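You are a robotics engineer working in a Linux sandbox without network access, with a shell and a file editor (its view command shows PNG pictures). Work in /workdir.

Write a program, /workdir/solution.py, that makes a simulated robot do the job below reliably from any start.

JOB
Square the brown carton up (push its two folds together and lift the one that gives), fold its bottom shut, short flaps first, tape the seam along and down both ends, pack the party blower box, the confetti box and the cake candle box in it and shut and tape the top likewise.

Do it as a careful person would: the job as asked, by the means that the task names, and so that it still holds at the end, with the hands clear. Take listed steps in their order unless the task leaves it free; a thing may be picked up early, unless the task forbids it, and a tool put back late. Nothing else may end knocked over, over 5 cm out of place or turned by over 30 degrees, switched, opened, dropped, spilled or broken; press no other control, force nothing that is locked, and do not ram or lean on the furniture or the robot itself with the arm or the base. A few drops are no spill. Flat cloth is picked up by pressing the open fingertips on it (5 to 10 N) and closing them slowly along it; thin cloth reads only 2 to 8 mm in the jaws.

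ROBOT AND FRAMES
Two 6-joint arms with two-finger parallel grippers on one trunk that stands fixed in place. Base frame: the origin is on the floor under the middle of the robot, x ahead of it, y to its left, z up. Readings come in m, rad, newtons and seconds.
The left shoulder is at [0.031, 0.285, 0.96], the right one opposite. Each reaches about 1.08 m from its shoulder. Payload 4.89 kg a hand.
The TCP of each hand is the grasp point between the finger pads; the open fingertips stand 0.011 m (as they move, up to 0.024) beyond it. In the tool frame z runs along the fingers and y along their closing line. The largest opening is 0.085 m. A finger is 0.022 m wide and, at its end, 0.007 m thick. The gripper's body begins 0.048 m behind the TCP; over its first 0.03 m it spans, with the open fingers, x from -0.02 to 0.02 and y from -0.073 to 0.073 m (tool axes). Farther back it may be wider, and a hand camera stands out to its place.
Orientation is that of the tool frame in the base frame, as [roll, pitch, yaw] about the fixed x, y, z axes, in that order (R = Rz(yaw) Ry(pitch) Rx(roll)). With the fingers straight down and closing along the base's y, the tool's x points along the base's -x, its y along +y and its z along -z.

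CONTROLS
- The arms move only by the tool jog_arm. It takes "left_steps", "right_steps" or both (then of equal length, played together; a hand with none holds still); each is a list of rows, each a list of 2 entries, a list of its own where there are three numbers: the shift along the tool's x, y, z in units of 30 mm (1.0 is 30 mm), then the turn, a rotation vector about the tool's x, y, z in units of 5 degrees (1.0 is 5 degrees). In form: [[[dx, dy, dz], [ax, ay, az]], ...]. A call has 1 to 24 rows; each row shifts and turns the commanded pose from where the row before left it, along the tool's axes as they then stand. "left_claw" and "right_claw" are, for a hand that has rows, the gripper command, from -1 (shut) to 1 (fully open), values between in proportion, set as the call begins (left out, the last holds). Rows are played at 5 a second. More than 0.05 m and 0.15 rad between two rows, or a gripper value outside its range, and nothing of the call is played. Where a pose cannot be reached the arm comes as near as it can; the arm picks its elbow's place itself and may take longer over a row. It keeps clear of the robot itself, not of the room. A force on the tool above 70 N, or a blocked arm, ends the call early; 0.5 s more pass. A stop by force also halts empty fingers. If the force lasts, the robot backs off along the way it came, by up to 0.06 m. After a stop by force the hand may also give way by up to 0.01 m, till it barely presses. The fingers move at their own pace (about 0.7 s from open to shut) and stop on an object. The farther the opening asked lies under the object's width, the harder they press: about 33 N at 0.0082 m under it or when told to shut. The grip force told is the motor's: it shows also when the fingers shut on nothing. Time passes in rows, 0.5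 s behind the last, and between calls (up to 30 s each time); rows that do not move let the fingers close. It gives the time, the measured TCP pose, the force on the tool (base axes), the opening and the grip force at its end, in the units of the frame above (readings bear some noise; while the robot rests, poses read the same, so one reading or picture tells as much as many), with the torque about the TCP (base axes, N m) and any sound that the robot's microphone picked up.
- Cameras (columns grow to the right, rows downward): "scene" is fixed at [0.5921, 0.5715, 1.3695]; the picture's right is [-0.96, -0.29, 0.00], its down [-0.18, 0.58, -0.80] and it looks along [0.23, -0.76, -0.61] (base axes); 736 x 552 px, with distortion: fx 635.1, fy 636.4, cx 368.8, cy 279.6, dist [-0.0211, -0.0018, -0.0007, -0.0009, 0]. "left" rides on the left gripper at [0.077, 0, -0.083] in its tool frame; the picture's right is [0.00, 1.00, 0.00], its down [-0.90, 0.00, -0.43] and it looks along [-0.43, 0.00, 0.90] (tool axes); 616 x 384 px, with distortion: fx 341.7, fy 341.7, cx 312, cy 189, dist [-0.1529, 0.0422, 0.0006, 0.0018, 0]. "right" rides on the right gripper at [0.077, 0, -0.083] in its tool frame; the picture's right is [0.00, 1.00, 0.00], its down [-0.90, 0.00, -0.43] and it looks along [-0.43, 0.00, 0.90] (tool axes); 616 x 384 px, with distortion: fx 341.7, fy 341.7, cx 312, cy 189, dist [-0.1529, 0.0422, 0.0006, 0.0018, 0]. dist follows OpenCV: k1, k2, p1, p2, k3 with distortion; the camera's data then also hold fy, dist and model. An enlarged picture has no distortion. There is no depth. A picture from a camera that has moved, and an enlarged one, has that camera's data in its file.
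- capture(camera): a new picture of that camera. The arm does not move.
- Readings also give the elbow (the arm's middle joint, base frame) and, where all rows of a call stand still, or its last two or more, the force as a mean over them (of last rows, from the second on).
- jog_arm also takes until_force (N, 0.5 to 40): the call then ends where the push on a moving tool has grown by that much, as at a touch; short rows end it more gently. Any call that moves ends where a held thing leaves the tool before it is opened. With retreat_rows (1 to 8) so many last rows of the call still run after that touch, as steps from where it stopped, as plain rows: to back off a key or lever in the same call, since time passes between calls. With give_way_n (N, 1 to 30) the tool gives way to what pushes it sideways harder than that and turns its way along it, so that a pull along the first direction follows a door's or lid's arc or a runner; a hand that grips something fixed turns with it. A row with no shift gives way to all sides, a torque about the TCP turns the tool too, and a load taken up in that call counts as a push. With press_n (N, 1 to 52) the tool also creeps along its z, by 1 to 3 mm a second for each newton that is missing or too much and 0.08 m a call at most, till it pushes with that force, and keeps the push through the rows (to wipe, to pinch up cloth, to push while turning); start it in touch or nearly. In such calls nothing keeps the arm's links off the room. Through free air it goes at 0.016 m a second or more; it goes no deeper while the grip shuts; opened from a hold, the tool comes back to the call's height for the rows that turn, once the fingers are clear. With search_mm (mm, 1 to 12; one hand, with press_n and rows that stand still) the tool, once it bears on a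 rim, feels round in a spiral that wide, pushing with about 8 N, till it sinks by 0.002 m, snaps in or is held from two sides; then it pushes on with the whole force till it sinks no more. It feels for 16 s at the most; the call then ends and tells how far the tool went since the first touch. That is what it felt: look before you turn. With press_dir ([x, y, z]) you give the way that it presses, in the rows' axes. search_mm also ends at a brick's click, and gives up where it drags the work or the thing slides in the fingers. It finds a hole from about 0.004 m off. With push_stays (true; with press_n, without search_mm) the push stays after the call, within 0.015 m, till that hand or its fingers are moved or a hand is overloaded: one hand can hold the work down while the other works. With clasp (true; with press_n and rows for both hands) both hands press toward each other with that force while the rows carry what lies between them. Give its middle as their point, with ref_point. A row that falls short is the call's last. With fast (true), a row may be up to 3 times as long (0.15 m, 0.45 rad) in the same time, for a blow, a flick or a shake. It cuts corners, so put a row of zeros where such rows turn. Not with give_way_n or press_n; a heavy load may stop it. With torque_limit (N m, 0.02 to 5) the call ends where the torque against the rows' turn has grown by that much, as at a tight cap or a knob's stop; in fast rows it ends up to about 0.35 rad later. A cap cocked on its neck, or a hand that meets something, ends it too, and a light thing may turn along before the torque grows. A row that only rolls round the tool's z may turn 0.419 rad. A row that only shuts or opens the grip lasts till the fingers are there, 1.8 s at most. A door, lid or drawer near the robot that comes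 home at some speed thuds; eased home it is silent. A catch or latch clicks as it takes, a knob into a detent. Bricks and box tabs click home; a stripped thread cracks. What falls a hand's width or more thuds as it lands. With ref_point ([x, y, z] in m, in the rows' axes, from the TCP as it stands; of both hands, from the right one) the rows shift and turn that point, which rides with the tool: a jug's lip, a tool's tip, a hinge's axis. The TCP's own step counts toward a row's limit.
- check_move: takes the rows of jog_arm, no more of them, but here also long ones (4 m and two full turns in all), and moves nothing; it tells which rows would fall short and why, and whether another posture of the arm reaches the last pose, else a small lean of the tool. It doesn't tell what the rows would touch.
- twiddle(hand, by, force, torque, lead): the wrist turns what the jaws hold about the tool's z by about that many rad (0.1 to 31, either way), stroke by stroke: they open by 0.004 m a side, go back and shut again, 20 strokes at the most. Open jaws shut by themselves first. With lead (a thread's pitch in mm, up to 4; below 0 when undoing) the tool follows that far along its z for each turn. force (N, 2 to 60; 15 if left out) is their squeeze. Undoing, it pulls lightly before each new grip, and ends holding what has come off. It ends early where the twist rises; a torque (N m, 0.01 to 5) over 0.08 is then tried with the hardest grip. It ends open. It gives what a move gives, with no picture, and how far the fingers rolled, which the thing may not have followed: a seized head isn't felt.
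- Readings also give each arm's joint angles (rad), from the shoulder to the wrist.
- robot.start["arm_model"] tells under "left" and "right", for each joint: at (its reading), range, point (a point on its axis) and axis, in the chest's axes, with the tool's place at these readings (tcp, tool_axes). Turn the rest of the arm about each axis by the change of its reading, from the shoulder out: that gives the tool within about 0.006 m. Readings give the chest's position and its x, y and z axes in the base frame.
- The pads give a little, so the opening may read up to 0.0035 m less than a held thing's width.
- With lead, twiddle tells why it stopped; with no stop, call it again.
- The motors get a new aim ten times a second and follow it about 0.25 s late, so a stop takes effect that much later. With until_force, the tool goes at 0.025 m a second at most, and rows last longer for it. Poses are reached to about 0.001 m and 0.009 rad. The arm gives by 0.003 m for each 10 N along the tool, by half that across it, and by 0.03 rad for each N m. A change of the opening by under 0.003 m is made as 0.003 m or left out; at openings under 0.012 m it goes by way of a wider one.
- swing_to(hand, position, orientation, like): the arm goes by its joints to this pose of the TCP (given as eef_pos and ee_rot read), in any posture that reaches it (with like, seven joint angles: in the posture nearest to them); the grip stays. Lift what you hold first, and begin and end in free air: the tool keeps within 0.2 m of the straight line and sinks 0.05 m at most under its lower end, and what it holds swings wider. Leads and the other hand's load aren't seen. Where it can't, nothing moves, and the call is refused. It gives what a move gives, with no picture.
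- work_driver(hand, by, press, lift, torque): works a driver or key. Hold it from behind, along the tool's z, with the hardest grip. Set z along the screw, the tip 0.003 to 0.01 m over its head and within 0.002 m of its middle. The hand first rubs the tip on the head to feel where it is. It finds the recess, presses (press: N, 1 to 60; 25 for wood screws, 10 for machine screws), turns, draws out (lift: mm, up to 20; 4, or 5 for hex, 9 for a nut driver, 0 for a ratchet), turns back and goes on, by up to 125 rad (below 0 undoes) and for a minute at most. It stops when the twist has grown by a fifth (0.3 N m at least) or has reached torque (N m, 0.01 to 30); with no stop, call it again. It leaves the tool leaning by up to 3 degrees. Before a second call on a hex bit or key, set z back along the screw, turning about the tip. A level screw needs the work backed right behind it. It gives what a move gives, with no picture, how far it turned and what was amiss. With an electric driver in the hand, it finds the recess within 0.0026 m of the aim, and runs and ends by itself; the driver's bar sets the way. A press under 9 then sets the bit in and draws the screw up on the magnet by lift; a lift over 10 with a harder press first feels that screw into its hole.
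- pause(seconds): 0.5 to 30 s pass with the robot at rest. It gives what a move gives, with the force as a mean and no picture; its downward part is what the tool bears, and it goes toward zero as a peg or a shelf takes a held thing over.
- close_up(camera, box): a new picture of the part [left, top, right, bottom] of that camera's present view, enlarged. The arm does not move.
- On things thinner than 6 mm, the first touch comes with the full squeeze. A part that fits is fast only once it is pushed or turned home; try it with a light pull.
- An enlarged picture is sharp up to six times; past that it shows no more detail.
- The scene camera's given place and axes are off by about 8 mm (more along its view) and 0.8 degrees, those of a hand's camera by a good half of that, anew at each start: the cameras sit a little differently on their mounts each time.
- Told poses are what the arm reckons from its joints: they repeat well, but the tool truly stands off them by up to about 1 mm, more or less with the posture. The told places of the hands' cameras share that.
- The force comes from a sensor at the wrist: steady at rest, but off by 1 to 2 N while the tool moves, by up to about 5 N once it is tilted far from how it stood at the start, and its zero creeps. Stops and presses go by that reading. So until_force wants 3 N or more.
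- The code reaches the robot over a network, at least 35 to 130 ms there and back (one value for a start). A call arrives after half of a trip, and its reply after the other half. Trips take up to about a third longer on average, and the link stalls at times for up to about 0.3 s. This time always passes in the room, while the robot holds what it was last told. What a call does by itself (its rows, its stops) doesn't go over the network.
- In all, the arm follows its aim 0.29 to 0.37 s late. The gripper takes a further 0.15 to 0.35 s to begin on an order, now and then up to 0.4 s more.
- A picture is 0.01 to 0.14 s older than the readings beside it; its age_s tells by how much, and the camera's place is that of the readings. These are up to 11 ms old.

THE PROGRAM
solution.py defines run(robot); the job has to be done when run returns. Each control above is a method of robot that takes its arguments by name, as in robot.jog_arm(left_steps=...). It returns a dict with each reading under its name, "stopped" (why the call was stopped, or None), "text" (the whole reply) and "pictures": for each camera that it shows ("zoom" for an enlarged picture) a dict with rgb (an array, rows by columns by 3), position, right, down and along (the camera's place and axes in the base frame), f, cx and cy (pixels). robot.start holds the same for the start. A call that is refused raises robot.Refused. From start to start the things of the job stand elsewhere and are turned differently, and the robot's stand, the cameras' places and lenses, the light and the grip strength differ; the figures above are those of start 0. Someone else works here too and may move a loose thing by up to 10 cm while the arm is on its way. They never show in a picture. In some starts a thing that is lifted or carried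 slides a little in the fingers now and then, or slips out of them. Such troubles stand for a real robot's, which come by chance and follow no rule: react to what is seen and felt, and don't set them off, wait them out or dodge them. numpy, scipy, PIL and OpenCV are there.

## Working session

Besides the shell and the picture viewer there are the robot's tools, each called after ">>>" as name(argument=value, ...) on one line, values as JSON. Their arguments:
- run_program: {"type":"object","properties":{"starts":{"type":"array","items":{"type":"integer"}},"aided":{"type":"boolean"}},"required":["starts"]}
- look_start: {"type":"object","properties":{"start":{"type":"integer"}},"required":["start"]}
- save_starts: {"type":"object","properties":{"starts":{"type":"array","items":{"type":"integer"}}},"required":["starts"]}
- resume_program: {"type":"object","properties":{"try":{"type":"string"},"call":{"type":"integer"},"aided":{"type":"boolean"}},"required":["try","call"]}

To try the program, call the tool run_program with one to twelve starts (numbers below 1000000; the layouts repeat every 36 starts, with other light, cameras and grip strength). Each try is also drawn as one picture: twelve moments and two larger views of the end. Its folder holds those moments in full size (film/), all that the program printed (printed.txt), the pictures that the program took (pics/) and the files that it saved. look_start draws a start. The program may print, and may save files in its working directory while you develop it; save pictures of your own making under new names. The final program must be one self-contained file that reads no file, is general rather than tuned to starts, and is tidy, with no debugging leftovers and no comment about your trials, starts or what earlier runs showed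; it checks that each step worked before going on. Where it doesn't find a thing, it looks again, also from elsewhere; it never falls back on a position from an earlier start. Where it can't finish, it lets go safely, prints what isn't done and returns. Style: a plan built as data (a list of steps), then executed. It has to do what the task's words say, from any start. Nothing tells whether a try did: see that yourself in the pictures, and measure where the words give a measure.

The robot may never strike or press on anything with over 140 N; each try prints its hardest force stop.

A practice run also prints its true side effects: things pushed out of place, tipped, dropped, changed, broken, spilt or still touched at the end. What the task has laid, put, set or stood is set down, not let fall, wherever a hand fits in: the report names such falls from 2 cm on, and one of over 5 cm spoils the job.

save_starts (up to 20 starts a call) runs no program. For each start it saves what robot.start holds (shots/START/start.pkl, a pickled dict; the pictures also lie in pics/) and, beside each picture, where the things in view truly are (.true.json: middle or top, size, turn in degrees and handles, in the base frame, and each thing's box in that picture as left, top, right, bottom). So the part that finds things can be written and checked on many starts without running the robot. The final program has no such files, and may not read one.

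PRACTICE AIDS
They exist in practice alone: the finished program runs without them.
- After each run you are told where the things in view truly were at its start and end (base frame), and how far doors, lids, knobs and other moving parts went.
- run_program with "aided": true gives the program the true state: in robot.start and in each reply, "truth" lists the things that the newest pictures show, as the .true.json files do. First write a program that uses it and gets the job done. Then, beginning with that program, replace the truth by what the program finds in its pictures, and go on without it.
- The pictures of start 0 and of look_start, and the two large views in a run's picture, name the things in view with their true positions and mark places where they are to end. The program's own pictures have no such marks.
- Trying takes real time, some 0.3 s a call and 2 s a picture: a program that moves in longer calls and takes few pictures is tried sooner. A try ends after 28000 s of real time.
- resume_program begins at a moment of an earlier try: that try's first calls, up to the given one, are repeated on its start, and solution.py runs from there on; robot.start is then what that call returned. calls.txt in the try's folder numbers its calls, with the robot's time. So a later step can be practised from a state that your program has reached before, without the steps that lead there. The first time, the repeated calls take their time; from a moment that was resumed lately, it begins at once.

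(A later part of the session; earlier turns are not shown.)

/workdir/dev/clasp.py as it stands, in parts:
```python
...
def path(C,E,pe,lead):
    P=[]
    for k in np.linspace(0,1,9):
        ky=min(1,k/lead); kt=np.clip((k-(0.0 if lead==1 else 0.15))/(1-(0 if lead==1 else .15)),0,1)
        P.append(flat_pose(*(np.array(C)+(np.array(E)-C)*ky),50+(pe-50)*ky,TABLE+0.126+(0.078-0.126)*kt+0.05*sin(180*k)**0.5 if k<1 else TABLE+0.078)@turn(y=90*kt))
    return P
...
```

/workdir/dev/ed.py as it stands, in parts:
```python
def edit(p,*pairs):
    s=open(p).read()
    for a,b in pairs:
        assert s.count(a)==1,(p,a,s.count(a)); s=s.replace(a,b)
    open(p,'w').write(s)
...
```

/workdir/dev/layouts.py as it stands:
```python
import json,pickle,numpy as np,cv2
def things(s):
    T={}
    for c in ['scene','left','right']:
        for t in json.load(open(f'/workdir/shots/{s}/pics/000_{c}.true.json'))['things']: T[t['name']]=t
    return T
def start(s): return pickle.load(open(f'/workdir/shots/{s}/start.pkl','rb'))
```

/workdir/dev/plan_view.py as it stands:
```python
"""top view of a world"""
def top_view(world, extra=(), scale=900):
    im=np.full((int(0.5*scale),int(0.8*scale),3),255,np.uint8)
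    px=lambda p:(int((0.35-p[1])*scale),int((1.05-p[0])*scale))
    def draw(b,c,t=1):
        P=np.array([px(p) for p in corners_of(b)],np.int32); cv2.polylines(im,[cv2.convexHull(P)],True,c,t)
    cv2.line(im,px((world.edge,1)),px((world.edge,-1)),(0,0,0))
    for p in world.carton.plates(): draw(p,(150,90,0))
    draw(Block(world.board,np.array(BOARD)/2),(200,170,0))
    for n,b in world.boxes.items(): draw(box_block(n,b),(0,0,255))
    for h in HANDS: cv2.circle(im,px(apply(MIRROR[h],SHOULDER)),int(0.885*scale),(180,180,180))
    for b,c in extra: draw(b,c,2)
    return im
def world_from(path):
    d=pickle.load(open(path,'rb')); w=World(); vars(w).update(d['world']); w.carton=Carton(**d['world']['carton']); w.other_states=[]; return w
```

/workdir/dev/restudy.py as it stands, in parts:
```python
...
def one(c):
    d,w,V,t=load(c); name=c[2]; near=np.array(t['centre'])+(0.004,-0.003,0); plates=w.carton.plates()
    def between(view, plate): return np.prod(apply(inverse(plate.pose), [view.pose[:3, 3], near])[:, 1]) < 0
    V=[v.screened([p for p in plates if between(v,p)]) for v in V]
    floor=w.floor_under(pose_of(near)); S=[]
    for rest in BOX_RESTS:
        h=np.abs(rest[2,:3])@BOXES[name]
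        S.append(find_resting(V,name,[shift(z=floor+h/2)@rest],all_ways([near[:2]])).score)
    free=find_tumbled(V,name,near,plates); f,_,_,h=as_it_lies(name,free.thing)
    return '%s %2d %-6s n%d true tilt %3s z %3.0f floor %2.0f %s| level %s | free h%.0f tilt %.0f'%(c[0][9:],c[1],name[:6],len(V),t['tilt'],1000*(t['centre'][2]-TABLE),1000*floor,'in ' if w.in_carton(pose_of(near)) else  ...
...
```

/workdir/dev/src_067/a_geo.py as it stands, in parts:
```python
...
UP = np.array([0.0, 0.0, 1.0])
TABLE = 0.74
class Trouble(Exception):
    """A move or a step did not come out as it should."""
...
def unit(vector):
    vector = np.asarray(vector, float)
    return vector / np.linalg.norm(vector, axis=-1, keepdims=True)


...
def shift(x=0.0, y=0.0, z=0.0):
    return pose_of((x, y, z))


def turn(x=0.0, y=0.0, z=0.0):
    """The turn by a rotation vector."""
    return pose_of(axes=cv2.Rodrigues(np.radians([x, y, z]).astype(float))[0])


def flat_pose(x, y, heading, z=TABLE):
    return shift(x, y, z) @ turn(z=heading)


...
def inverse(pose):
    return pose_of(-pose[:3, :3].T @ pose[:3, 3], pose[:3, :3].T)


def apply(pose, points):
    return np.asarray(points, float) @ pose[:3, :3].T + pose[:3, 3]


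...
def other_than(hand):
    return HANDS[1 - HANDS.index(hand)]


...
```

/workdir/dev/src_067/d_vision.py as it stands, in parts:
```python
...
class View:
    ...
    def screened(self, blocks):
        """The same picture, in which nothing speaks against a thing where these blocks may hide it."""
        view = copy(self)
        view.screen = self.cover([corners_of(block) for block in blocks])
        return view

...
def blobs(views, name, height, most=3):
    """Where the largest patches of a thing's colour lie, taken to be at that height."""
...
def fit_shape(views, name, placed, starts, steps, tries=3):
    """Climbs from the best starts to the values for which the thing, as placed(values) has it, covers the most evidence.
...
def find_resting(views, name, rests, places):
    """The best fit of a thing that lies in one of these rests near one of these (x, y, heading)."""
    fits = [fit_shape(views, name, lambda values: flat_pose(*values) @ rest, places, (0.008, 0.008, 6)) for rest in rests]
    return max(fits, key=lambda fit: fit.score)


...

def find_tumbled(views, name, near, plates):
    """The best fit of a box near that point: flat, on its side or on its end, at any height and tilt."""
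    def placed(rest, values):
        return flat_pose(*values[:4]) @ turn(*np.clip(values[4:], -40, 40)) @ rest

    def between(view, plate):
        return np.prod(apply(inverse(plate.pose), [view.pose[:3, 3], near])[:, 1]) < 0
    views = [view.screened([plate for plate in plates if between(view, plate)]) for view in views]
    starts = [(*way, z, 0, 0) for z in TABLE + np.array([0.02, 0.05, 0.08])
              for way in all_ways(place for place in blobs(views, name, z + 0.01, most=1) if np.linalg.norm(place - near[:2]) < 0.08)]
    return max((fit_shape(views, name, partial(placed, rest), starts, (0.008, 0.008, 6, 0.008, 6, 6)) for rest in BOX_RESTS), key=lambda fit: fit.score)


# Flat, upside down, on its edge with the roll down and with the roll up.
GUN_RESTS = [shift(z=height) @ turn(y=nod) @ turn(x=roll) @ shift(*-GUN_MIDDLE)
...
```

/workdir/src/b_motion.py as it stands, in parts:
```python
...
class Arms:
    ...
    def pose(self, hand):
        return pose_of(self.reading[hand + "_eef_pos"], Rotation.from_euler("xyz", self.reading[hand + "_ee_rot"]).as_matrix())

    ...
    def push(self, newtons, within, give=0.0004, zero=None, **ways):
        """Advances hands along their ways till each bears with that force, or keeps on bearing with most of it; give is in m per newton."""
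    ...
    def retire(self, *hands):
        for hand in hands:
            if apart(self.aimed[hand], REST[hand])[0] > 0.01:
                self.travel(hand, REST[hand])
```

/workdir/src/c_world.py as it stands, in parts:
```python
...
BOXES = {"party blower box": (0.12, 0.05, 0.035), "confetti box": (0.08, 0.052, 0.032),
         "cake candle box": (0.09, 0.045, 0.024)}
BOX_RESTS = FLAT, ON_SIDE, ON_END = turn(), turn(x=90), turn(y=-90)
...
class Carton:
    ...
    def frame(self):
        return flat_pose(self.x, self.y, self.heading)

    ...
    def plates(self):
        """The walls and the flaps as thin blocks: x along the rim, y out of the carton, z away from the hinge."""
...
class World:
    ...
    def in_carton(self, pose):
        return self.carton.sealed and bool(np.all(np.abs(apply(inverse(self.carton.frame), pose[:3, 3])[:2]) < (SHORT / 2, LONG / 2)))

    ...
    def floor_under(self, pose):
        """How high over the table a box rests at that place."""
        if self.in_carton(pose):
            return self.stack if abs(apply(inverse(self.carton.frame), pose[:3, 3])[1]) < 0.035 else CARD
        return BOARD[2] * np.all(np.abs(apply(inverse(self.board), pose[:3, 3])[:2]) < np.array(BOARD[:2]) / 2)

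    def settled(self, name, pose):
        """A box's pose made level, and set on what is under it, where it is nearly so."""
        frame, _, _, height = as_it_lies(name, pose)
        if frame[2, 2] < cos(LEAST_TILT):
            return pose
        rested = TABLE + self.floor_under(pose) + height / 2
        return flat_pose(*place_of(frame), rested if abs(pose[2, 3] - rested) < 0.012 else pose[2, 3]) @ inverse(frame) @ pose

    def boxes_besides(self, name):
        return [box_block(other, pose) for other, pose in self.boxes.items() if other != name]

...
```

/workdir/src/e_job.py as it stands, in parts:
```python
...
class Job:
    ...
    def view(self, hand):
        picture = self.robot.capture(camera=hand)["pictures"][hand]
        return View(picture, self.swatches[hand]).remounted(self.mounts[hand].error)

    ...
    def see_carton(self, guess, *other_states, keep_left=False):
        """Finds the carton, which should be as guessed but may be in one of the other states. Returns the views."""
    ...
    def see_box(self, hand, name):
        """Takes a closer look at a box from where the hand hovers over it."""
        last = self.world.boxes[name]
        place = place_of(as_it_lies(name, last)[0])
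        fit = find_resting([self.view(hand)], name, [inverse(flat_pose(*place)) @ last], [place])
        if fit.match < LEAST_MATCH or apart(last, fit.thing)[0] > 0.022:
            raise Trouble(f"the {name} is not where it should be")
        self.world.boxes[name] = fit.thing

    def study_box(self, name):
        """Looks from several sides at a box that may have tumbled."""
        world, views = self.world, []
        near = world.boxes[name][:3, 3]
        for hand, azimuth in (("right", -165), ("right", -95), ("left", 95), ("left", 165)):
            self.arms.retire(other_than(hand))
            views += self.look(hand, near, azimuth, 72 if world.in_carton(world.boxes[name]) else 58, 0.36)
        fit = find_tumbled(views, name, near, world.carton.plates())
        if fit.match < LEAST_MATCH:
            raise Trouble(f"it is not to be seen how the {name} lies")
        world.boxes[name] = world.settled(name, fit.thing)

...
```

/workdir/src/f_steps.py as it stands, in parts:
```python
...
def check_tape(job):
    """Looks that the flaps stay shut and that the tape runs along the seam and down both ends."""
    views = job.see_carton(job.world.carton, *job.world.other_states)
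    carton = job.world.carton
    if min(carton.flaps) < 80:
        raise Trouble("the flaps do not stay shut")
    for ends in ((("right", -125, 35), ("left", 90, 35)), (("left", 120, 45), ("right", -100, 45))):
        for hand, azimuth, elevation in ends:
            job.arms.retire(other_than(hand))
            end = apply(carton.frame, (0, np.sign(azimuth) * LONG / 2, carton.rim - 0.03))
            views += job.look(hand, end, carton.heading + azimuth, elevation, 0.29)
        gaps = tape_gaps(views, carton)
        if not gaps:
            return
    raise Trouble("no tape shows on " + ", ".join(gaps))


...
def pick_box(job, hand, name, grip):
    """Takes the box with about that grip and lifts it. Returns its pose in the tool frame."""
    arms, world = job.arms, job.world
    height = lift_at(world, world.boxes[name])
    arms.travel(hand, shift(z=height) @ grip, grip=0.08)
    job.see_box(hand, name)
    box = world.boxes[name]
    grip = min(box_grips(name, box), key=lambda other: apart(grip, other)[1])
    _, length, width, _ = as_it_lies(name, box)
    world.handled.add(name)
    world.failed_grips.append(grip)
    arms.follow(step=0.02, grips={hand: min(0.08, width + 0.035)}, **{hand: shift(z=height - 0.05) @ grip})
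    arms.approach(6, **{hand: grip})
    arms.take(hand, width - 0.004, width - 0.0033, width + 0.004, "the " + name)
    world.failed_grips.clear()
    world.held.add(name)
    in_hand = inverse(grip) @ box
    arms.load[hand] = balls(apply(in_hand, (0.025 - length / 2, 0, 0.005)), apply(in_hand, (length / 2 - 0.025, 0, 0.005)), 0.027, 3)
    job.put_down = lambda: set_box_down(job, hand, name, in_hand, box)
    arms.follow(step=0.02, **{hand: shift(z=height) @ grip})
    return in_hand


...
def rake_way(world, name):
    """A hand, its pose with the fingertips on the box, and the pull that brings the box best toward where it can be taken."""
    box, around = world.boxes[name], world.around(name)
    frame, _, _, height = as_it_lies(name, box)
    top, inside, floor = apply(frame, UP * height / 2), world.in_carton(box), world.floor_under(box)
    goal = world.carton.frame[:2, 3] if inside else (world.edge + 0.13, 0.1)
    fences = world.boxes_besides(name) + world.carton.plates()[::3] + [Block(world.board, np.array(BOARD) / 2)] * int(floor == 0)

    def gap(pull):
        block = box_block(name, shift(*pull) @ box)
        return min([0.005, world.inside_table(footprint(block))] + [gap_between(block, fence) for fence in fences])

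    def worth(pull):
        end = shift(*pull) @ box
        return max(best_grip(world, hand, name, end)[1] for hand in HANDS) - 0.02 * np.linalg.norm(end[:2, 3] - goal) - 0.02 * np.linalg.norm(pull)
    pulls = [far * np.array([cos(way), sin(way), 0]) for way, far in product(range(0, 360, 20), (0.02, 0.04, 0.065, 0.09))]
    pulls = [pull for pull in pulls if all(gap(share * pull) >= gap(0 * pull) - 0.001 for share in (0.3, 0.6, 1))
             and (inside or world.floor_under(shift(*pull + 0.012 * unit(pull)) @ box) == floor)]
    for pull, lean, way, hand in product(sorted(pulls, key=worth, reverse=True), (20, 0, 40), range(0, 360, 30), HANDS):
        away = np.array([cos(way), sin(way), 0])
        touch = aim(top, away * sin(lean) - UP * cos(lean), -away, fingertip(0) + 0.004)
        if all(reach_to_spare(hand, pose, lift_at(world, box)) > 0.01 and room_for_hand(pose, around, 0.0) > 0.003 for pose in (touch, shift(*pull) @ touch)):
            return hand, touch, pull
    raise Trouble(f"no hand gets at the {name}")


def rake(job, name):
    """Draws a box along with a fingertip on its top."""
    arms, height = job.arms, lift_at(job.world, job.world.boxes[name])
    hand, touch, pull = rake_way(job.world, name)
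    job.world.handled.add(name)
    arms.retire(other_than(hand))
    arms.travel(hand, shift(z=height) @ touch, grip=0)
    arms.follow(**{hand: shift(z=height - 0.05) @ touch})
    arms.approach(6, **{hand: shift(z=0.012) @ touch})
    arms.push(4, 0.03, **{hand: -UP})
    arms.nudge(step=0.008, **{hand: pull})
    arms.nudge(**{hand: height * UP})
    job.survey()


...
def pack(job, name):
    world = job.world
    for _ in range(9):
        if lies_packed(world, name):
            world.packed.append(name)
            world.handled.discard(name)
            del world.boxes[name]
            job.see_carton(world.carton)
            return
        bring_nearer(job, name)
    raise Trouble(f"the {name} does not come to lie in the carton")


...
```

```bash
cd /workdir && sed -i 's/    free=find_tumbled(V,name,near,plates); f,_,_,h=as_it_lies(name,free.thing)/    free=find_tumbled(V,name,near,plates)\n    if free.thing is None: return str(c)+" none"\n    f,_,_,h=as_it_lies(name,free.thing)/' dev/restudy.py; export OMP_NUM_THREADS=1 OPENBLAS_NUM_THREADS=1; time python3 dev/restudy.py
```

```text
1080 29 party  n4 true tilt   0 z  28 floor 11 out| level 0.99 0.97 0.14 | free h50 tilt 17
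1080 30 party  n4 true tilt   0 z  28 floor 11 out| level 0.99 0.96 0.11 | free h50 tilt 8
1080 37 confet n4 true tilt  90 z  50 floor  4 in | level 0.78 0.77 0.77 | free h52 tilt 39
1080 38 confet n4 true tilt  90 z  50 floor  4 in | level 0.73 0.71 0.75 | free h80 tilt 42
1080 42 confet n4 true tilt  90 z  49 floor  4 in | level 0.73 0.73 0.76 | free h52 tilt 42
1080 43 confet n2 true tilt  90 z  49 floor  4 in | level 0.87 0.81 0.74 | free h52 tilt 35
1080 44 confet n4 true tilt  90 z  49 floor  4 in | level 0.78 0.73 0.77 | free h32 tilt 25
1080 45 confet n4 true tilt 152 z  42 floor  4 in | level 0.76 0.71 0.68 | free h32 tilt 38
1080 46 confet n2 true tilt 152 z  42 floor  4 in | level 0.87 0.71 0.65 | free h32 tilt 35
1080 47 confet n2 true tilt 152 z  42 floor  4 in | level 0.88 0.71 0.66 | free h32 tilt 26
1080 49 confet n2 true tilt 153 z  42 floor  4 in | level 0.89 0.73 0.67 | free h32 tilt 27
1080 50 confet n2 true tilt 153 z  42 floor  4 in | level 0.87 0.72 0.66 | free h32 tilt 31
1080 51 confet n2 true tilt 153 z  42 floor  4 in | level 0.91 0.73 0.67 | free h32 tilt 40
1080 52 confet n2 true tilt 153 z  42 floor  4 in | level 0.88 0.71 0.65 | free h32 tilt 37
1080 53 confet n2 true tilt 153 z  41 floor  4 in | level 0.89 0.72 0.67 | free h32 tilt 39
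1080 55 confet n2 true tilt 154 z  41 floor  4 in | level 0.87 0.69 0.63 | free h32 tilt 27
('067_start1080', 56, 'confetti box') none
1082 23 confet n4 true tilt   0 z  55 floor 40 in | level 0.96 0.82 0.65 | free h32 tilt 1
1082 26 cake c n4 true tilt   0 z  23 floor 11 out| level 0.95 0.82 0.38 | free h24 tilt 2
1082 28 cake c n4 true tilt  90 z  30 floor  4 in | level 0.45 0.76 0.43 | free h45 tilt 16
1082 31 cake c n4 true tilt  90 z  30 floor  4 in | level 0.33 0.70 0.32 | free h45 tilt 20
1083 21 party  n4 true tilt  16 z  24 floor  0 out| level 0.94 0.89 0.06 | free h35 tilt 23
1083 27 confet n4 true tilt   0 z  55 floor 40 in | level 0.99 0.77 0.65 | free h32 tilt 17
1084 20 party  n4 true tilt   0 z  28 floor 11 out| level 1.00 0.91 0.26 | free h35 tilt 2
1084 23 party  n4 true tilt 123 z  66 floor  5 in | level 0.57 0.58 0.77 | free h120 tilt 29
1084 24 party  n4 true tilt 123 z  66 floor  5 in | level 0.49 0.52 0.74 | free h120 tilt 28
1084 25 party  n4 true tilt 123 z  66 floor  5 in | level 0.49 0.54 0.75 | free h120 tilt 31
1084 26 party  n4 true tilt 123 z  65 floor  5 in | level 0.55 0.56 0.63 | free h120 tilt 30
1084 27 party  n2 true tilt 123 z  63 floor  5 in | level 0.49 0.57 0.55 | free h120 tilt 25
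1084 28 party  n4 true tilt 180 z  25 floor  4 in | level 1.00 0.96 0.29 | free h35 tilt 7
1085 21 party  n4 true tilt  87 z  31 floor  5 in | level 0.78 0.98 0.23 | free h50 tilt 4
1085 23 party  n4 true tilt   0 z  17 floor  0 out| level 0.97 0.82 -0.06 | free h35 tilt 3
1085 24 party  n4 true tilt   0 z  17 floor  0 out| level 0.97 0.83 0.01 | free h35 tilt 3
1085 34 cake c n4 true tilt   0 z  83 floor 72 in | level 0.98 0.84 0.41 | free h24 tilt 35
1085 35 cake c n4 true tilt   0 z  83 floor 72 in | level 0.99 0.84 0.39 | free h24 tilt 21
1087 20 party  n4 true tilt   0 z  21 floor  5 in | level 0.94 0.97 0.12 | free h50 tilt 8
1088 22 party  n2 true tilt   6 z  24 floor  5 in | level 0.99 0.91 0.40 | free h35 tilt 4
1088 31 cake c n2 true tilt   0 z  83 floor 72 in | level 0.99 0.73 0.53 | free h24 tilt 6
1089 20 party  n4 true tilt  90 z  32 floor  5 in | level 0.76 0.97 0.23 | free h50 tilt 9
1089 21 party  n4 true tilt  90 z  32 floor  5 in | level 0.75 0.95 0.24 | free h50 tilt 7
1089 22 party  n4 true tilt  90 z  32 floor  5 in | level 0.75 0.96 0.24 | free h50 tilt 7
1089 23 party  n4 true tilt  90 z  32 floor  5 in | level 0.75 0.95 0.24 | free h50 tilt 6
1089 24 party  n4 true tilt  90 z  32 floor  5 in | level 0.75 0.98 0.35 | free h50 tilt 6
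1089 25 party  n4 true tilt  90 z  32 floor  5 in | level 0.75 0.96 0.28 | free h50 tilt 8
1089 26 party  n4 true tilt  90 z  32 floor  5 in | level 0.76 0.98 0.35 | free h50 tilt 6
1089 27 party  n4 true tilt  90 z  32 floor  5 in | level 0.71 0.96 0.37 | free h50 tilt 6
1089 29 party  n4 true tilt  90 z  32 floor  5 in | level 0.73 0.96 0.35 | free h50 tilt 7
1089 32 party  n2 true tilt  90 z  32 floor  5 in | level 0.68 0.90 0.28 | free h50 tilt 11
1089 33 party  n4 true tilt  90 z  32 floor  5 in | level 0.74 0.97 0.33 | free h50 tilt 8
1089 34 party  n4 true tilt  90 z  32 floor  5 in | level 0.73 0.97 0.36 | free h50 tilt 5
1089 35 party  n4 true tilt  90 z  32 floor  5 in | level 0.73 0.96 0.34 | free h50 tilt 6
1090 23 confet n4 true tilt  90 z  26 floor  0 out| level 0.87 0.97 0.61 | free h52 tilt 2
1090 25 confet n4 true tilt 180 z  27 floor 11 out| level 0.98 0.77 0.48 | free h32 tilt 2
1090 30 cake c n4 true tilt 180 z  19 floor  4 in | level 0.93 0.85 0.46 | free h24 tilt 21
1090 32 cake c n4 true tilt 180 z  19 floor  4 in | level 0.96 0.83 0.51 | free h24 tilt 17
1090 33 cake c n4 true tilt 180 z  19 floor  4 in | level 0.96 0.90 0.50 | free h24 tilt 17
1090 34 cake c n4 true tilt 180 z  19 floor  4 in | level 0.95 0.87 0.50 | free h24 tilt 18
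1090 44 cake c n4 true tilt 180 z  19 floor  4 in | level 0.89 0.87 0.48 | free h24 tilt 54
1090 45 cake c n4 true tilt 180 z  19 floor  4 in | level 0.80 0.82 0.42 | free h45 tilt 39
1091 21 party  n4 true tilt   4 z  23 floor  5 in | level 0.97 0.96 0.29 | free h35 tilt 16
1091 26 confet n4 true tilt   0 z  27 floor 11 out| level 0.99 0.81 0.54 | free h32 tilt 4
1091 31 cake c n4 true tilt   0 z  83 floor 72 in | level 0.97 0.86 0.45 | free h24 tilt 6
real	0m47.200s
user	1m28.433s
sys	0m0.528s
```

```bash
cd /workdir && python3 - <<'E'
import sys; sys.path.insert(0,'dev')
from ed import *
between('src/c_world.py','    def settled(self','    def boxes_besides','')
between('src/d_vision.py','def find_tumbled','# Flat, upside down','''def find_tumbled(views, name, near, plates, floor):
    """A box near that point: level on its floor, flat or else in another rest, unless a tilted one fits clearly better."""
    def placed(rest, values):
        return flat_pose(*values[:4]) @ turn(*np.clip(values[4:], -40, 40)) @ rest

    def between(view, plate):
        return np.prod(apply(inverse(plate.pose), [view.pose[:3, 3], near])[:, 1]) < 0
    views = [view.screened([plate for plate in plates if between(view, plate)]) for view in views]
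    starts = [(*way, z, 0, 0) for z in TABLE + np.array([0.02, 0.05, 0.08])
              for way in all_ways(place for place in blobs(views, name, z + 0.01, most=1) if np.linalg.norm(place - near[:2]) < 0.08)]
    free = max((fit_shape(views, name, partial(placed, rest), starts, (0.008, 0.008, 6, 0.008, 6, 6)) for rest in BOX_RESTS), key=lambda fit: fit.score)
    level = (find_resting(views, name, [shift(z=floor(free.thing) + np.abs(rest[2, :3]) @ BOXES[name] / 2) @ rest], all_ways([free.thing[:2, 3]]))
             for rest in BOX_RESTS if free.score > 0)
    return next((fit for fit in level if fit.score > 0.92 * free.score), free)


''')
edit('src/e_job.py',("find_tumbled(views, name, near, world.carton.plates())","find_tumbled(views, name, near, world.carton.plates(), world.floor_under)"),
("world.boxes[name] = world.settled(name, fit.thing)","world.boxes[name] = fit.thing"))
edit('src/f_steps.py',
("    world.handled.add(name)\n    world.failed_grips.append(grip)","    world.failed_grips.append(grip)"),
("    world.failed_grips.clear()\n    world.held.add(name)\n","    world.failed_grips.clear()\n    world.held.add(name)\n    world.handled.add(name)\n"),
("    job.world.handled.add(name)\n    arms.retire(other_than(hand))","    arms.retire(other_than(hand))"),
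("    arms.push(4, 0.03, **{hand: -UP})","    arms.push(4, 0.04, **{hand: -UP})"),
('''    top, inside, floor = apply(frame, UP * height / 2), world.in_carton(box), world.floor_under(box)
    goal = world.carton.frame[:2, 3] if inside else (world.edge + 0.13, 0.1)
''','''    top, floor, goal = apply(frame, UP * height / 2), world.floor_under(box), (world.edge + 0.13, 0.1)
    if world.in_carton(box):
        raise Trouble(f"the {name} lies in the carton where no hand can take it")
'''),
("             and (inside or world.floor_under(shift(*pull + 0.012 * unit(pull)) @ box) == floor)]","             and world.floor_under(shift(*pull + 0.012 * unit(pull)) @ box) == floor]"))
E
grep -n "settled\|LEAST_TILT" src/*.py dev/*.py; cat dev/tumblesim.py | head -40; for s in 1088 1091 1090; do echo == $s; grep -v "carton (\|gun\|take the flap" runs/067_start$s/log.txt | sed -n '/pack the party/,/fold the top/p' | cut -c1-170 | head -50; done
```

```text
src/c_world.py:10:LEAST_TILT = 15
src/f_steps.py:573:    return grip @ shift(z=-0.03 * (as_it_lies(name, place)[0][2, 2] < cos(LEAST_TILT)))
src/f_steps.py:668:    on_stack = box[2, 2] > cos(LEAST_TILT) and abs(box[2, 3] - BOXES[name][2] / 2 - world.stack) < 0.005
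"""tumblesim.py N: the pack step on the kinematic stand-in, with a box that has tumbled somewhere"""
import sys
src=open('/workdir/dev/dry2.py').read(); exec(src[:src.index('def one(S)')])
P=open('/workdir/dev/packsim.py').read(); from types import SimpleNamespace
exec(P[P.index('def world_of'):P.index('def disturb')])
_sbd=set_box_down
def set_box_down(job,hand,name,in_hand,place,most_slide=np.inf):
    _sbd(job,hand,name,in_hand,place,most_slide); w=job.world
    if abs(place[2,2])<0.9:
        w.boxes[name]=flat_pose(*place_of(place),TABLE+w.floor_under(place)+BOXES[name][2]/2)
_take=Arms.take
def take(s,hand,width,least,most,what):
    s.grip(**{hand:width}); s.robot.w[hand]=least+0.001; s.reading=s.robot.read(); s.holding[hand]=(what,least)
Arms.take=take
def one(k):
    rng=np.random.default_rng(k); S=k%36; r=Fake(S); r.S=S; job=Job(r); w=job.world; vars(w).update(vars(world_of(S,rng).world))
    n=int(rng.integers(3)); names=list(BOXES); name=names[n]; w.packed=names[:n]
    for p in w.packed: del w.boxes[p]
    inside=rng.random()<0.4; rest=BOX_RESTS[rng.choice(3,p=[.6,.3,.1])]
    for _ in range(2000):
        xy=apply(w.carton.frame,rng.uniform(-1,1,3)*(0.06,0.09,0))[:2] if inside else (rng.uniform(w.edge+0.03,0.85),rng.uniform(-0.15,0.15))
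        p=flat_pose(*xy,rng.uniform(0,360)); h=(np.abs(rest[:3,:3]@BOXES[name]))[2]; p=shift(z=w.floor_under(p)+h/2)@p@rest; b=box_block(name,p)
        if w.in_carton(p)!=inside or w.inside_table(footprint(b))<0: continue
        if min(gap_between(b,o) for o in w.boxes_besides(name)+w.carton.plates()[::3])<0.002: continue
        if inside and w.packed and w.floor_under(p)==CARD and gap_between(b,w.around(name)[12])<0: continue
        break
    w.boxes[name]=p; w.handled.add(name); r.tag='pack'; out=[]; log=[]
    for f in ('pick_box','rake'):
        def spy(f=f,old=ORIG[f]):
            def g(*a): log.append(f[0]+(a[1][0] if f=='pick_box' else '')); return old(*a)
            return g
        globals()[f]=spy()
    job.arms.retire(*HANDS)
    try: pack(job,name); res='ok'
    except Trouble as e: res='NO '+str(e)
    return '%3d %s %s %s %s: %s %s %s'%(k,name[:5],'in ' if inside else 'out',['flat','side','end '][[rest is x for x in BOX_RESTS].index(True)],np.round(1000*apply(inverse(w.carton.frame),p[:3,3])),' '.join(log),res,' | '.join(r.report()))
ORIG=dict(pick_box=pick_box,rake=rake)
if __name__=='__main__':
    from multiprocessing import Pool
    import builtins
== 1088
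# pack the party blower box t=607 call 251
    ~ 252 travel:388 r [0.7 0.4 0.6] [ 1.  0. -0.] 0.0848  
    ~ 253 travel:388 l [-0.9 -0.2  0. ] [-1.  0. -0.] 0.0800  
  box left party blower box [-6.8 -1.   0.5 -0.2]  match 0.98
    ~ 255 pick_box:1689 l [-0.6 -0.9  0.2] [-1.  1. -0.] 0.0800  
    ~ 256 approach:293 l [-0.7 -0.2  0.4] [-1.  0. -0.] 0.0800  
    ~ 257 grip:300 l [-1.1 -0.1  0.6] [-1. -0. -0.] 0.0493  
   take the party blower box 0.0493 12.3 [-0.6 -0.9  0.6]
    ~ 258 pick_box:1697 l [-0.7 -0.6 -1.4] [-1.  0. -0.] 0.0493  
    ~ 259 travel:388 l [-0.4 -0.8 -0.8] [ 1. -0. -0.] 0.0493  
    ~ 260 travel:388 l [-0.6 -0.9 -0.8] [ 1. -0. -0.] 0.0493  
   slide -0.2
    ~ 262 set_box_down:1714 l [-0.3 -0.7 -0.8] [ 1. -0. -0.] 0.0493  
    ~ 263 approach:293 l [-1.  -0.4 -0.6] [ 1.  0. -0.] 0.0493  
    ~ 264 set_box_down:1716 l [-0.7 -0.3  0.7] [ 1.  0. -0.] 0.0493 stopped in row 9 (left hand): the fo 
    ~ 265 grip:300 l [-0.5 -0.5  0.3] [ 1. -0. -0.] 0.0666  
    ~ 266 set_box_down:1719 l [-0.8 -0.7 -1.1] [1. 0. 0.] 0.0666  
    ~ 267 travel:388 l [-0.8 -0.6 -0.3] [-1.  1. -0.] 0.0666  
    ~ 268 travel:388 l [-0.4 -0.8 -0.4] [-1.  1. -0.] 0.0666  
    ~ 269 travel:388 r [-0.5 -0.2  0.7] [ 1. -0. -0.] 0.0800  
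    ~ 270 travel:388 r [-0.5  1.   1.3] [-0.  1. -0.] 0.0800  
  box right party blower box [-0.5 -1.   0.5 -0.4]  match 0.97
    ~ 272 pick_box:1689 r [0.2 0.3 1.9] [-0. -1. -0.] 0.0800  
    ~ 273 approach:293 r [0.4 0.  1.7] [-0. -1. -0.] 0.0800  
    ~ 274 grip:300 r [0.1 0.3 1.7] [-0. -0. -0.] 0.0493  
   take the party blower box 0.0493 12.7 [-0.2  0.3  1.7]
    ~ 275 pick_box:1697 r [0.2 0.8 0. ] [-1.  0.  0.] 0.0493  
    ~ 276 _tr:2074 r [-0.1  1.2  0.5] [ 2. -1. -0.] 0.0493  
Setback while trying to pack the party blower box: INJECTED drop of the party blower box at 0.92, [ 758. -258. 1061.].
    ~ 279 back_off:398 l [-0.4 -0.6 -0.3] [-1.  0. -0.] 0.0666  
    ~ 280 back_off:398 r [-0.4  1.   0.3] [ 1. -1. -0.] 0.0445  
    ~ 281 travel:388 r [0.2 0.6 0.4] [ 0. -0. -0.] 0.0445  
    ~ 282 travel:388 l [-0.9 -0.3  0.1] [-1. -1. -0.] 0.0851  
    ~ 284 travel:388 l [-1.6 -0.1  0.1] [-2.  1. -0.] 0.0851  
    ~ 286 travel:388 l [-0.1 -0.3 -0.7] [-0. -0. -0.] 0.0851  
    ~ 287 travel:388 l [-0.3 -0.6 -0.7] [-1. -0. -0.] 0.0851  
    ~ 289 travel:388 l [-0.8 -0.6  0. ] [-1. -0. -0.] 0.0851  
    ~ 290 travel:388 r [ 0.3  0.3 -0.2] [ 0. -0.  0.] 0.0848  
    ~ 292 travel:388 r [-0.6 -0.6  0.2] [-1. -1. -0.] 0.0848  
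    ~ 294 travel:388 r [0.  0.  0.2] [-0.  0. -0.] 0.0848  
    ~ 296 travel:388 r [-0.2 -0.1  0.4] [-0.  0. -0.] 0.0848  
    ~ 297 travel:388 r [-0.5 -0.   0.2] [-1.  0.  0.] 0.0848  
    ~ 299 travel:388 r [0.5 0.5 1.2] [ 1.  0. -0.] 0.0848  
    ~ 301 travel:388 r [0.  0.4 0.3] [ 0.  0. -0.] 0.0848  
    ~ 303 travel:388 r [0.5 0.5 0.8] [ 1. -0. -0.] 0.0848  
  study party blower box views 2 at [ 790. -255.  762.] h 35 tilt 0 err [ 1.  3. -2.] yaw 0 true tilt 6 in carton
# pack the party blower box t=733 call 303
    ~ 304 travel:388 r [-0.6  0.5  0.8] [-1.  1. -0.] 0.0800  
    ~ 305 travel:388 r [-0.4  0.3  1.2] [-0.  1. -0.] 0.0800  
  box right party blower box [ 1.5  2.9 -2.  -0.3] tilt 6 up 1.0 match 0.98 in carton [ -8.1 -26.2  -4.3]
== 1091
# pack the party blower box t=594 call 249
    ~ 250 travel:388 r [ 0.4 -0.3  0.4] [-1.  0. -0.] 0.0803  
  box right party blower box [-0.2 -0.8  0.5  0. ]  match 0.99
    ~ 252 pick_box:1689 r [0.8 0.5 0.4] [ 0.  1. -0.] 0.0803  
    ~ 253 approach:293 r [0.8 0.3 0.2] [-0.  1. -0.] 0.0803  
    ~ 254 grip:300 r [0.5 0.4 1.5] [-0.  1. -0.] 0.0493  
   take the party blower box 0.0493 10.9 [0.  0.7 1.5]
    ~ 255 pick_box:1697 r [ 0.8  0.1 -1. ] [-0.  1. -0.] 0.0493  
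    ~ 256 _tr:2074 r [0.9 0.5 0. ] [ 1.  1. -0.] 0.0493  
Setback while trying to pack the party blower box: INJECTED drop of the party blower box at 0.81, [ 697. -222. 1100.].
    ~ 259 back_off:398 l [-0.4  0.3  0.3] [-0. -0.  0.] 0.0000  
    ~ 260 back_off:398 r [0.6 0.  0.1] [ 0.  1. -0.] 0.0447  
    ~ 261 travel:388 r [ 0.7  0.1 -0.1] [ 1.  1. -0.] 0.0447  
    ~ 262 travel:388 l [0.1 0.5 0.2] [ 0. -0.  0.] 0.0853  
    ~ 264 travel:388 l [-0.2  0.2  0.6] [-0. -0.  0.] 0.0853  
    ~ 266 travel:388 l [-0.  -0.4  0.6] [-1.  0.  0.] 0.0853  
    ~ 267 travel:388 l [-0.1 -0.2  0. ] [-1.  0.  0.] 0.0853  
    ~ 269 travel:388 l [0.1 0.3 0.6] [ 0. -0.  0.] 0.0853  
    ~ 270 travel:388 r [ 0.  -0.2 -0.1] [-0.  0. -0.] 0.0847  
    ~ 272 travel:388 r [ 0.   0.  -0.1] [ 0. -0. -0.] 0.0847  
    ~ 274 travel:388 r [0.6 0.4 0. ] [-0.  1. -0.] 0.0847  
    ~ 276 travel:388 r [ 0.9 -0.2 -0.4] [ 1.  0. -0.] 0.0847  
    ~ 277 travel:388 r [ 1.  -0.2  0.2] [ 1. -0.  0.] 0.0847  
   low match confetti box 0.00
    ~ 279 travel:388 r [0.5 0.  0. ] [ 0.  1. -0.] 0.0847  
    ~ 281 travel:388 r [0.6 0.4 0.1] [-0.  1. -0.] 0.0847  
    ~ 283 travel:388 r [ 1.5 -0.4  0.2] [ 1.  2. -0.] 0.0847  
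    ~ 284 travel:388 l [-0.2  0.5  0.4] [-0. -0.  0.] 0.0853  
    ~ 286 travel:388 l [0.  0.1 0. ] [0. 0. 0.] 0.0853  
  study party blower box views 4 at [ 717. -201.  767.] h 35 tilt 17 err [ 4. -2.  4.] yaw 0 true tilt 4 in carton
# pack the party blower box t=680 call 287
    ~ 288 travel:388 l [0.2 0.1 0.4] [0. 0. 0.] 0.0853  
    ~ 289 travel:388 r [0.3 0.4 0.6] [-0. -1.  0.] 0.0809  
    ~ 290 travel:388 r [-0.7  0.8  0.6] [-1.  1.  0.] 0.0809  
  box right party blower box [ 2.9 -3.   4.   0.4] tilt 4 up 1.0 match 0.91 in carton [13.3 -9.2  2. ]
    ~ 292 pick_box:1689 r [0.5 0.5 0.9] [-1. -1.  0.] 0.0809  
    ~ 293 approach:293 r [0.4 0.2 0.7] [-0. -1.  0.] 0.0809  
    ~ 294 grip:300 r [0.2 0.5 3.1] [-1. -0.  0.] 0.0519  
   take the party blower box 0.0519 16.5 [-0.3  0.5  3.1]
    ~ 295 pick_box:1697 r [ 0.3  1.2 -0.3] [-2. -1.  0.] 0.0519  
    ~ 296 travel:388 r [1.  0.5 0.2] [ 1.  1. -0.] 0.0519  
    ~ 297 travel:388 r [ 1.3  0.3 -0.3] [ 1.  2. -1.] 0.0519  
   slide -7.5
    ~ 299 set_box_down:1714 r [ 1.5  0.4 -0.5] [ 1.  2. -0.] 0.0519  
    ~ 300 approach:293 r [ 1.4  0.  -0.2] [-0.  2. -1.] 0.0519  
    ~ 301 set_box_down:1716 r [ 1.4 -0.1 -0.4] [-0.  2. -0.] 0.0519 stopped in row 7 (right hand): the f 
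    ~ 302 grip:300 r [ 1.1  0.1 -0.1] [ 0.  1. -0.] 0.0687  
    ~ 303 set_box_down:1719 r [ 0.9 -0.2 -0.5] [-0.  1. -0.] 0.0687  
  box right party blower box [ 0.   0.8  1.  -0. ]  match 0.98 in carton [-1.9 -1.6  1.5]
    ~ 305 travel:388 r [ 0.5 -0.1 -0.2] [-1.  0. -1.] 0.0853  
== 1090
# pack the party blower box t=552 call 228
    ~ 229 travel:388 r [ 0.3 -0.9  0.7] [1. 0. 0.] 0.0803  
    ~ 230 travel:388 r [ 0.2 -0.1  0.9] [-0. -0. -0.] 0.0803  
  box right party blower box [1.6 1.9 0.5 0.1]  match 0.97
    ~ 232 pick_box:1689 r [ 1.3 -0.8  0.9] [ 1. -2. -0.] 0.0803  
    ~ 233 approach:293 r [ 0.7 -0.8  0.8] [ 1. -1. -0.] 0.0803  
    ~ 234 grip:300 r [ 0.5 -0.1  0.6] [ 0. -1. -0.] 0.0491  
   take the party blower box 0.0491 14.9 [0.4 0.3 0.6]
    ~ 235 pick_box:1697 r [ 1.  -0.1 -0.4] [-0. -1.  0.] 0.0491  
    ~ 236 travel:388 r [ 0.7 -0.6 -0.3] [1. 1. 0.] 0.0491  
    ~ 237 travel:388 r [ 0.8  0.3 -0.5] [ 0.  1. -0.] 0.0491  
   slide -1.1
    ~ 239 set_box_down:1714 r [ 1.   0.4 -0.7] [ 1.  1. -0.] 0.0491  
    ~ 240 approach:293 r [ 0.5 -0.8  0.1] [-1.  1. -0.] 0.0491  
    ~ 241 set_box_down:1716 r [ 1.  -0.3 -0.1] [-0.  1. -0.] 0.0491 stopped in row 9 (right hand): the f 
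    ~ 242 grip:300 r [ 1.  -0.1  0. ] [-0.  2. -0.] 0.0663  
    ~ 243 set_box_down:1719 r [ 0.5 -0.5 -0.3] [-1.  1. -0.] 0.0663  
  box right party blower box [ 0.2 -0.9  1.   0.3]  match 0.98 in carton [ 0.6 -0.8  0. ]
    ~ 245 travel:388 r [1.  0.2 0.3] [-1.  1. -0.] 0.0850  
    ~ 247 travel:388 r [ 0.8 -0.4  0.8] [-0.  1.  0.] 0.0850  
# pack the confetti box t=603 call 248
    ~ 249 travel:388 r [ 0.4 -0.6  1. ] [ 1.  0. -0.] 0.0803  
    ~ 250 travel:388 r [ 0.1 -0.9  0.5] [ 1. -0. -0.] 0.0803  
  box right confetti box [ 0.8  2.6  0.  -0.4]  match 0.99
    ~ 252 pick_box:1689 r [0.8 0.1 1.5] [-0. -2. -0.] 0.0803  
    ~ 253 approach:293 r [ 0.7 -0.3  0.8] [ 0. -1. -0.] 0.0803  
    ~ 254 grip:300 r [ 0.3 -0.2  0.8] [-0. -0. -0.] 0.0511  
   take the confetti box 0.0511 14.7 [0.4 0.1 0.8]
    ~ 255 pick_box:1697 r [ 0.6 -0.1 -0.3] [ 0. -1.  0.] 0.0511  
    ~ 256 _tr:2074 r [-0.1 -0.2 -0.3] [0. 0. 0.] 0.0511  
Setback while trying to pack the confetti box: INJECTED drop of the confetti box at 0.35, [761.  75. 947.].
    ~ 259 back_off:398 l [-0.4 -0.2  0.1] [-1. -0. -0.] 0.0000  
    ~ 260 back_off:398 r [-0.  -0.4  0.5] [0. 0. 0.] 0.0464  
    ~ 261 travel:388 r [1.  0.5 0.5] [ 2.  1. -0.] 0.0464  
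    ~ 262 travel:388 l [ 0.1 -0.2 -0.1] [-0.  0.  0.] 0.0850  
    ~ 264 travel:388 l [ 0.1 -0.1 -0.2] [-0. -0.  0.] 0.0850  
    ~ 266 travel:388 l [0.3 0.1 0.3] [0. 0. 0.] 0.0850  
    ~ 267 travel:388 l [0.5 0.3 0.6] [0. 1. 0.] 0.0850  
    ~ 269 travel:388 l [-0.2 -0.2  0.3] [-1. -0. -0.] 0.0850  
    ~ 270 travel:388 r [0.1 0.3 0.8] [ 1. -0.  0.] 0.0850  
    ~ 272 travel:388 r [ 0.3 -0.3  0.8] [ 0.  1. -0.] 0.0850  
    ~ 274 travel:388 r [0.4 0.1 0.7] [-0.  1. -0.] 0.0850  
    ~ 276 travel:388 r [0.8 0.1 0.4] [ 1. -1. -0.] 0.0850  
    ~ 277 travel:388 r [ 1.  -0.2  0.7] [ 1. -0. -0.] 0.0850  
   low match confetti box 0.00
    ~ 279 travel:388 r [ 0.  -0.5  1. ] [-0.  1.  0.] 0.0850  
    ~ 281 travel:388 r [ 0.9 -0.  -0.5] [-1.  1.  0.] 0.0850  
    ~ 283 travel:388 r [ 0.9 -0.5  0. ] [1. 1. 0.] 0.0850  
    ~ 284 travel:388 l [-0.3 -0.4  0.2] [-0.  1. -0.] 0.0850  
    ~ 286 travel:388 l [0.2 0.3 0.1] [0. 0. 0.] 0.0850  
```

```bash
cd /workdir && python3 - <<'E'
import sys; sys.path.insert(0,'dev')
from ed import *
edit('src/f_steps.py',('''            world.packed.append(name)
            world.handled.discard(name)
            del world.boxes[name]
            job.see_carton(world.carton)
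''','''            job.see_carton(world.carton)
            world.packed.append(name)
            world.handled.discard(name)
            del world.boxes[name]
'''))
edit('dev/restudy.py',("free=find_tumbled(V,name,near,plates)","free=find_tumbled(V,name,near,plates,w.floor_under)"))
E
export OMP_NUM_THREADS=1 OPENBLAS_NUM_THREADS=1; python3 dev/restudy.py | awk '{print $1,$2,$3,$(NF-15),$(NF-14),$(NF-13),$(NF-12),$(NF-2),$(NF-1),$NF}' | column -c 200; python3 dev/packsim.py 3 | tail -8 | cut -c1-200;  python3 dev/tumblesim.py 100 | grep -v " in " | grep NO | cut -c1-200
```

```text
28 R l70 R R || 
29 R kl90(0s) R R || R kl90(0s) R * R | R * kl90(0s) R R
30 l70 R l70 R R || 
31 R R R || 
32 R R R || 
33 l70 R l70 R l70 R || 
34 l70 R l70 R R || 
35 R R R || bash: column: command not found
awk: cmd. line:1: (FILENAME=- FNR=17) fatal: attempt to access field -10
```

```bash
cd /workdir && export OMP_NUM_THREADS=1 OPENBLAS_NUM_THREADS=1; python3 dev/restudy.py | sed 's/| level.*|/|/; s/floor.*[tn ]|/|/' | grep -v "^1089\|^1080 [45]"; python3 dev/packsim.py 3 | grep -c .;  python3 dev/packsim.py 3 | grep -i "no \|not" | head
```

```text
1080 29 party  n4 true tilt   0 z  28 | free h35 tilt 0
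1080 30 party  n4 true tilt   0 z  28 | free h35 tilt 0
1080 37 confet n4 true tilt  90 z  50 | free h52 tilt 39
1080 38 confet n4 true tilt  90 z  50 | free h80 tilt 42
('067_start1080', 56, 'confetti box') none
1082 23 confet n4 true tilt   0 z  55 | free h32 tilt 0
1082 26 cake c n4 true tilt   0 z  23 | free h24 tilt 0
1082 28 cake c n4 true tilt  90 z  30 | free h45 tilt 16
1082 31 cake c n4 true tilt  90 z  30 | free h45 tilt 20
1083 21 party  n4 true tilt  16 z  24 | free h35 tilt 0
1083 27 confet n4 true tilt   0 z  55 | free h32 tilt 0
1084 20 party  n4 true tilt   0 z  28 | free h35 tilt 0
1084 23 party  n4 true tilt 123 z  66 | free h120 tilt 29
1084 24 party  n4 true tilt 123 z  66 | free h120 tilt 28
1084 25 party  n4 true tilt 123 z  66 | free h120 tilt 31
1084 26 party  n4 true tilt 123 z  65 | free h120 tilt 30
1084 27 party  n2 true tilt 123 z  63 | free h120 tilt 25
1084 28 party  n4 true tilt 180 z  25 | free h35 tilt 0
1085 21 party  n4 true tilt  87 z  31 | free h50 tilt 0
1085 23 party  n4 true tilt   0 z  17 | free h35 tilt 0
1085 24 party  n4 true tilt   0 z  17 | free h35 tilt 0
1085 34 cake c n4 true tilt   0 z  83 | free h24 tilt 0
1085 35 cake c n4 true tilt   0 z  83 | free h24 tilt 0
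1087 20 party  n4 true tilt   0 z  21 | free h35 tilt 0
1088 22 party  n2 true tilt   6 z  24 | free h35 tilt 0
1088 31 cake c n2 true tilt   0 z  83 | free h24 tilt 0
1090 23 confet n4 true tilt  90 z  26 | free h52 tilt 0
1090 25 confet n4 true tilt 180 z  27 | free h32 tilt 0
1090 30 cake c n4 true tilt 180 z  19 | free h24 tilt 0
1090 32 cake c n4 true tilt 180 z  19 | free h24 tilt 0
1090 33 cake c n4 true tilt 180 z  19 | free h24 tilt 0
1090 34 cake c n4 true tilt 180 z  19 | free h24 tilt 0
1090 44 cake c n4 true tilt 180 z  19 | free h24 tilt 54
1090 45 cake c n4 true tilt 180 z  19 | free h45 tilt 39
1091 21 party  n4 true tilt   4 z  23 | free h35 tilt 0
1091 26 confet n4 true tilt   0 z  27 | free h32 tilt 0
1091 31 cake c n4 true tilt   0 z  83 | free h24 tilt 0
36
```

```bash
cd /workdir && grep -l "gun has slipped\|gun has swivelled" runs/*/log.txt runs/*/printed.txt 2>/dev/null | xargs -n1 dirname | sort -u | while read d; do echo "$d $(grep -h -c 'gun has slipped\|gun has swiv' $d/log.txt 2>/dev/null) $(grep -h '^Setback' $d/log.txt 2>/dev/null| grep gun | sed 's/Setback while trying to //' | head -3 | cut -c1-70 | tr '\n' '|') $(tail -1 $d/log.txt 2>/dev/null| cut -c1-30)"; done; ls runs | sed 's/_start.*//' | uniq -c | tail -22 | tr '\n' ' '
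```

```text
runs/057_start1024 1 tape the top: the tape gun has swivelled in the fingers.| The carton is packed and taped
runs/057_start1029 1 tape the top: the tape gun has swivelled in the fingers.| The carton is packed and taped
runs/059_start1012 1 tape the bottom: the tape gun has slipped out of the fingers.| The carton is packed and taped
runs/059_start1015 2 tape the bottom: the tape gun has slipped out of the fingers.|tape the top: the tape gun has swivelled in the fingers.| The carton is packed and taped
runs/059_start1017 1 tape the bottom: the tape gun has slipped out of the fingers.| The carton is packed and taped
runs/060_start1049 1 tape the bottom: the tape gun has slipped out of the fingers.| Not done: pack the cake candle
runs/060_start1071 1 tape the bottom: the tape gun has slipped out of the fingers.| Not done: pack the confetti bo
runs/064_start1054 1 tape the bottom: the tape gun has slipped out of the fingers.|tape the bottom: the tape gun is out of reach.|tape the bottom: the tape gun is out of reach.| Not done: tape the bottom; put
runs/064_start1056 2 tape the bottom: the tape gun has slipped out of the fingers.|tape the top: the tape gun has slipped out of the fingers.|tape the top: the gun is not to be seen.| Not done: tape the top; put th
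runs/066_start1056 1 tape the top: the tape gun has slipped out of the fingers.| The carton is packed and taped
runs/067_start1081 1 put the tape gun back after the bottom: the tape gun has slipped out o|put the tape gun back after the bottom: a move ended early: stopped in| Not done: put the tape gun bac
runs/067_start1086 1 tape the bottom: the tape gun has slipped out of the fingers.|tape the bottom: the tape gun is not where it should be.|tape the bottom: the tape gun is not where it should be.| Not done: tape the bottom; put
      1 047       1 048       2 049       8 050       4 051      12 052       1 053       1 054       1 055       1 056      12 057      12 058      12 059      10 060       1 061       1 062       1 063      12 064       1 065       1 066      12 067       1 068 
```

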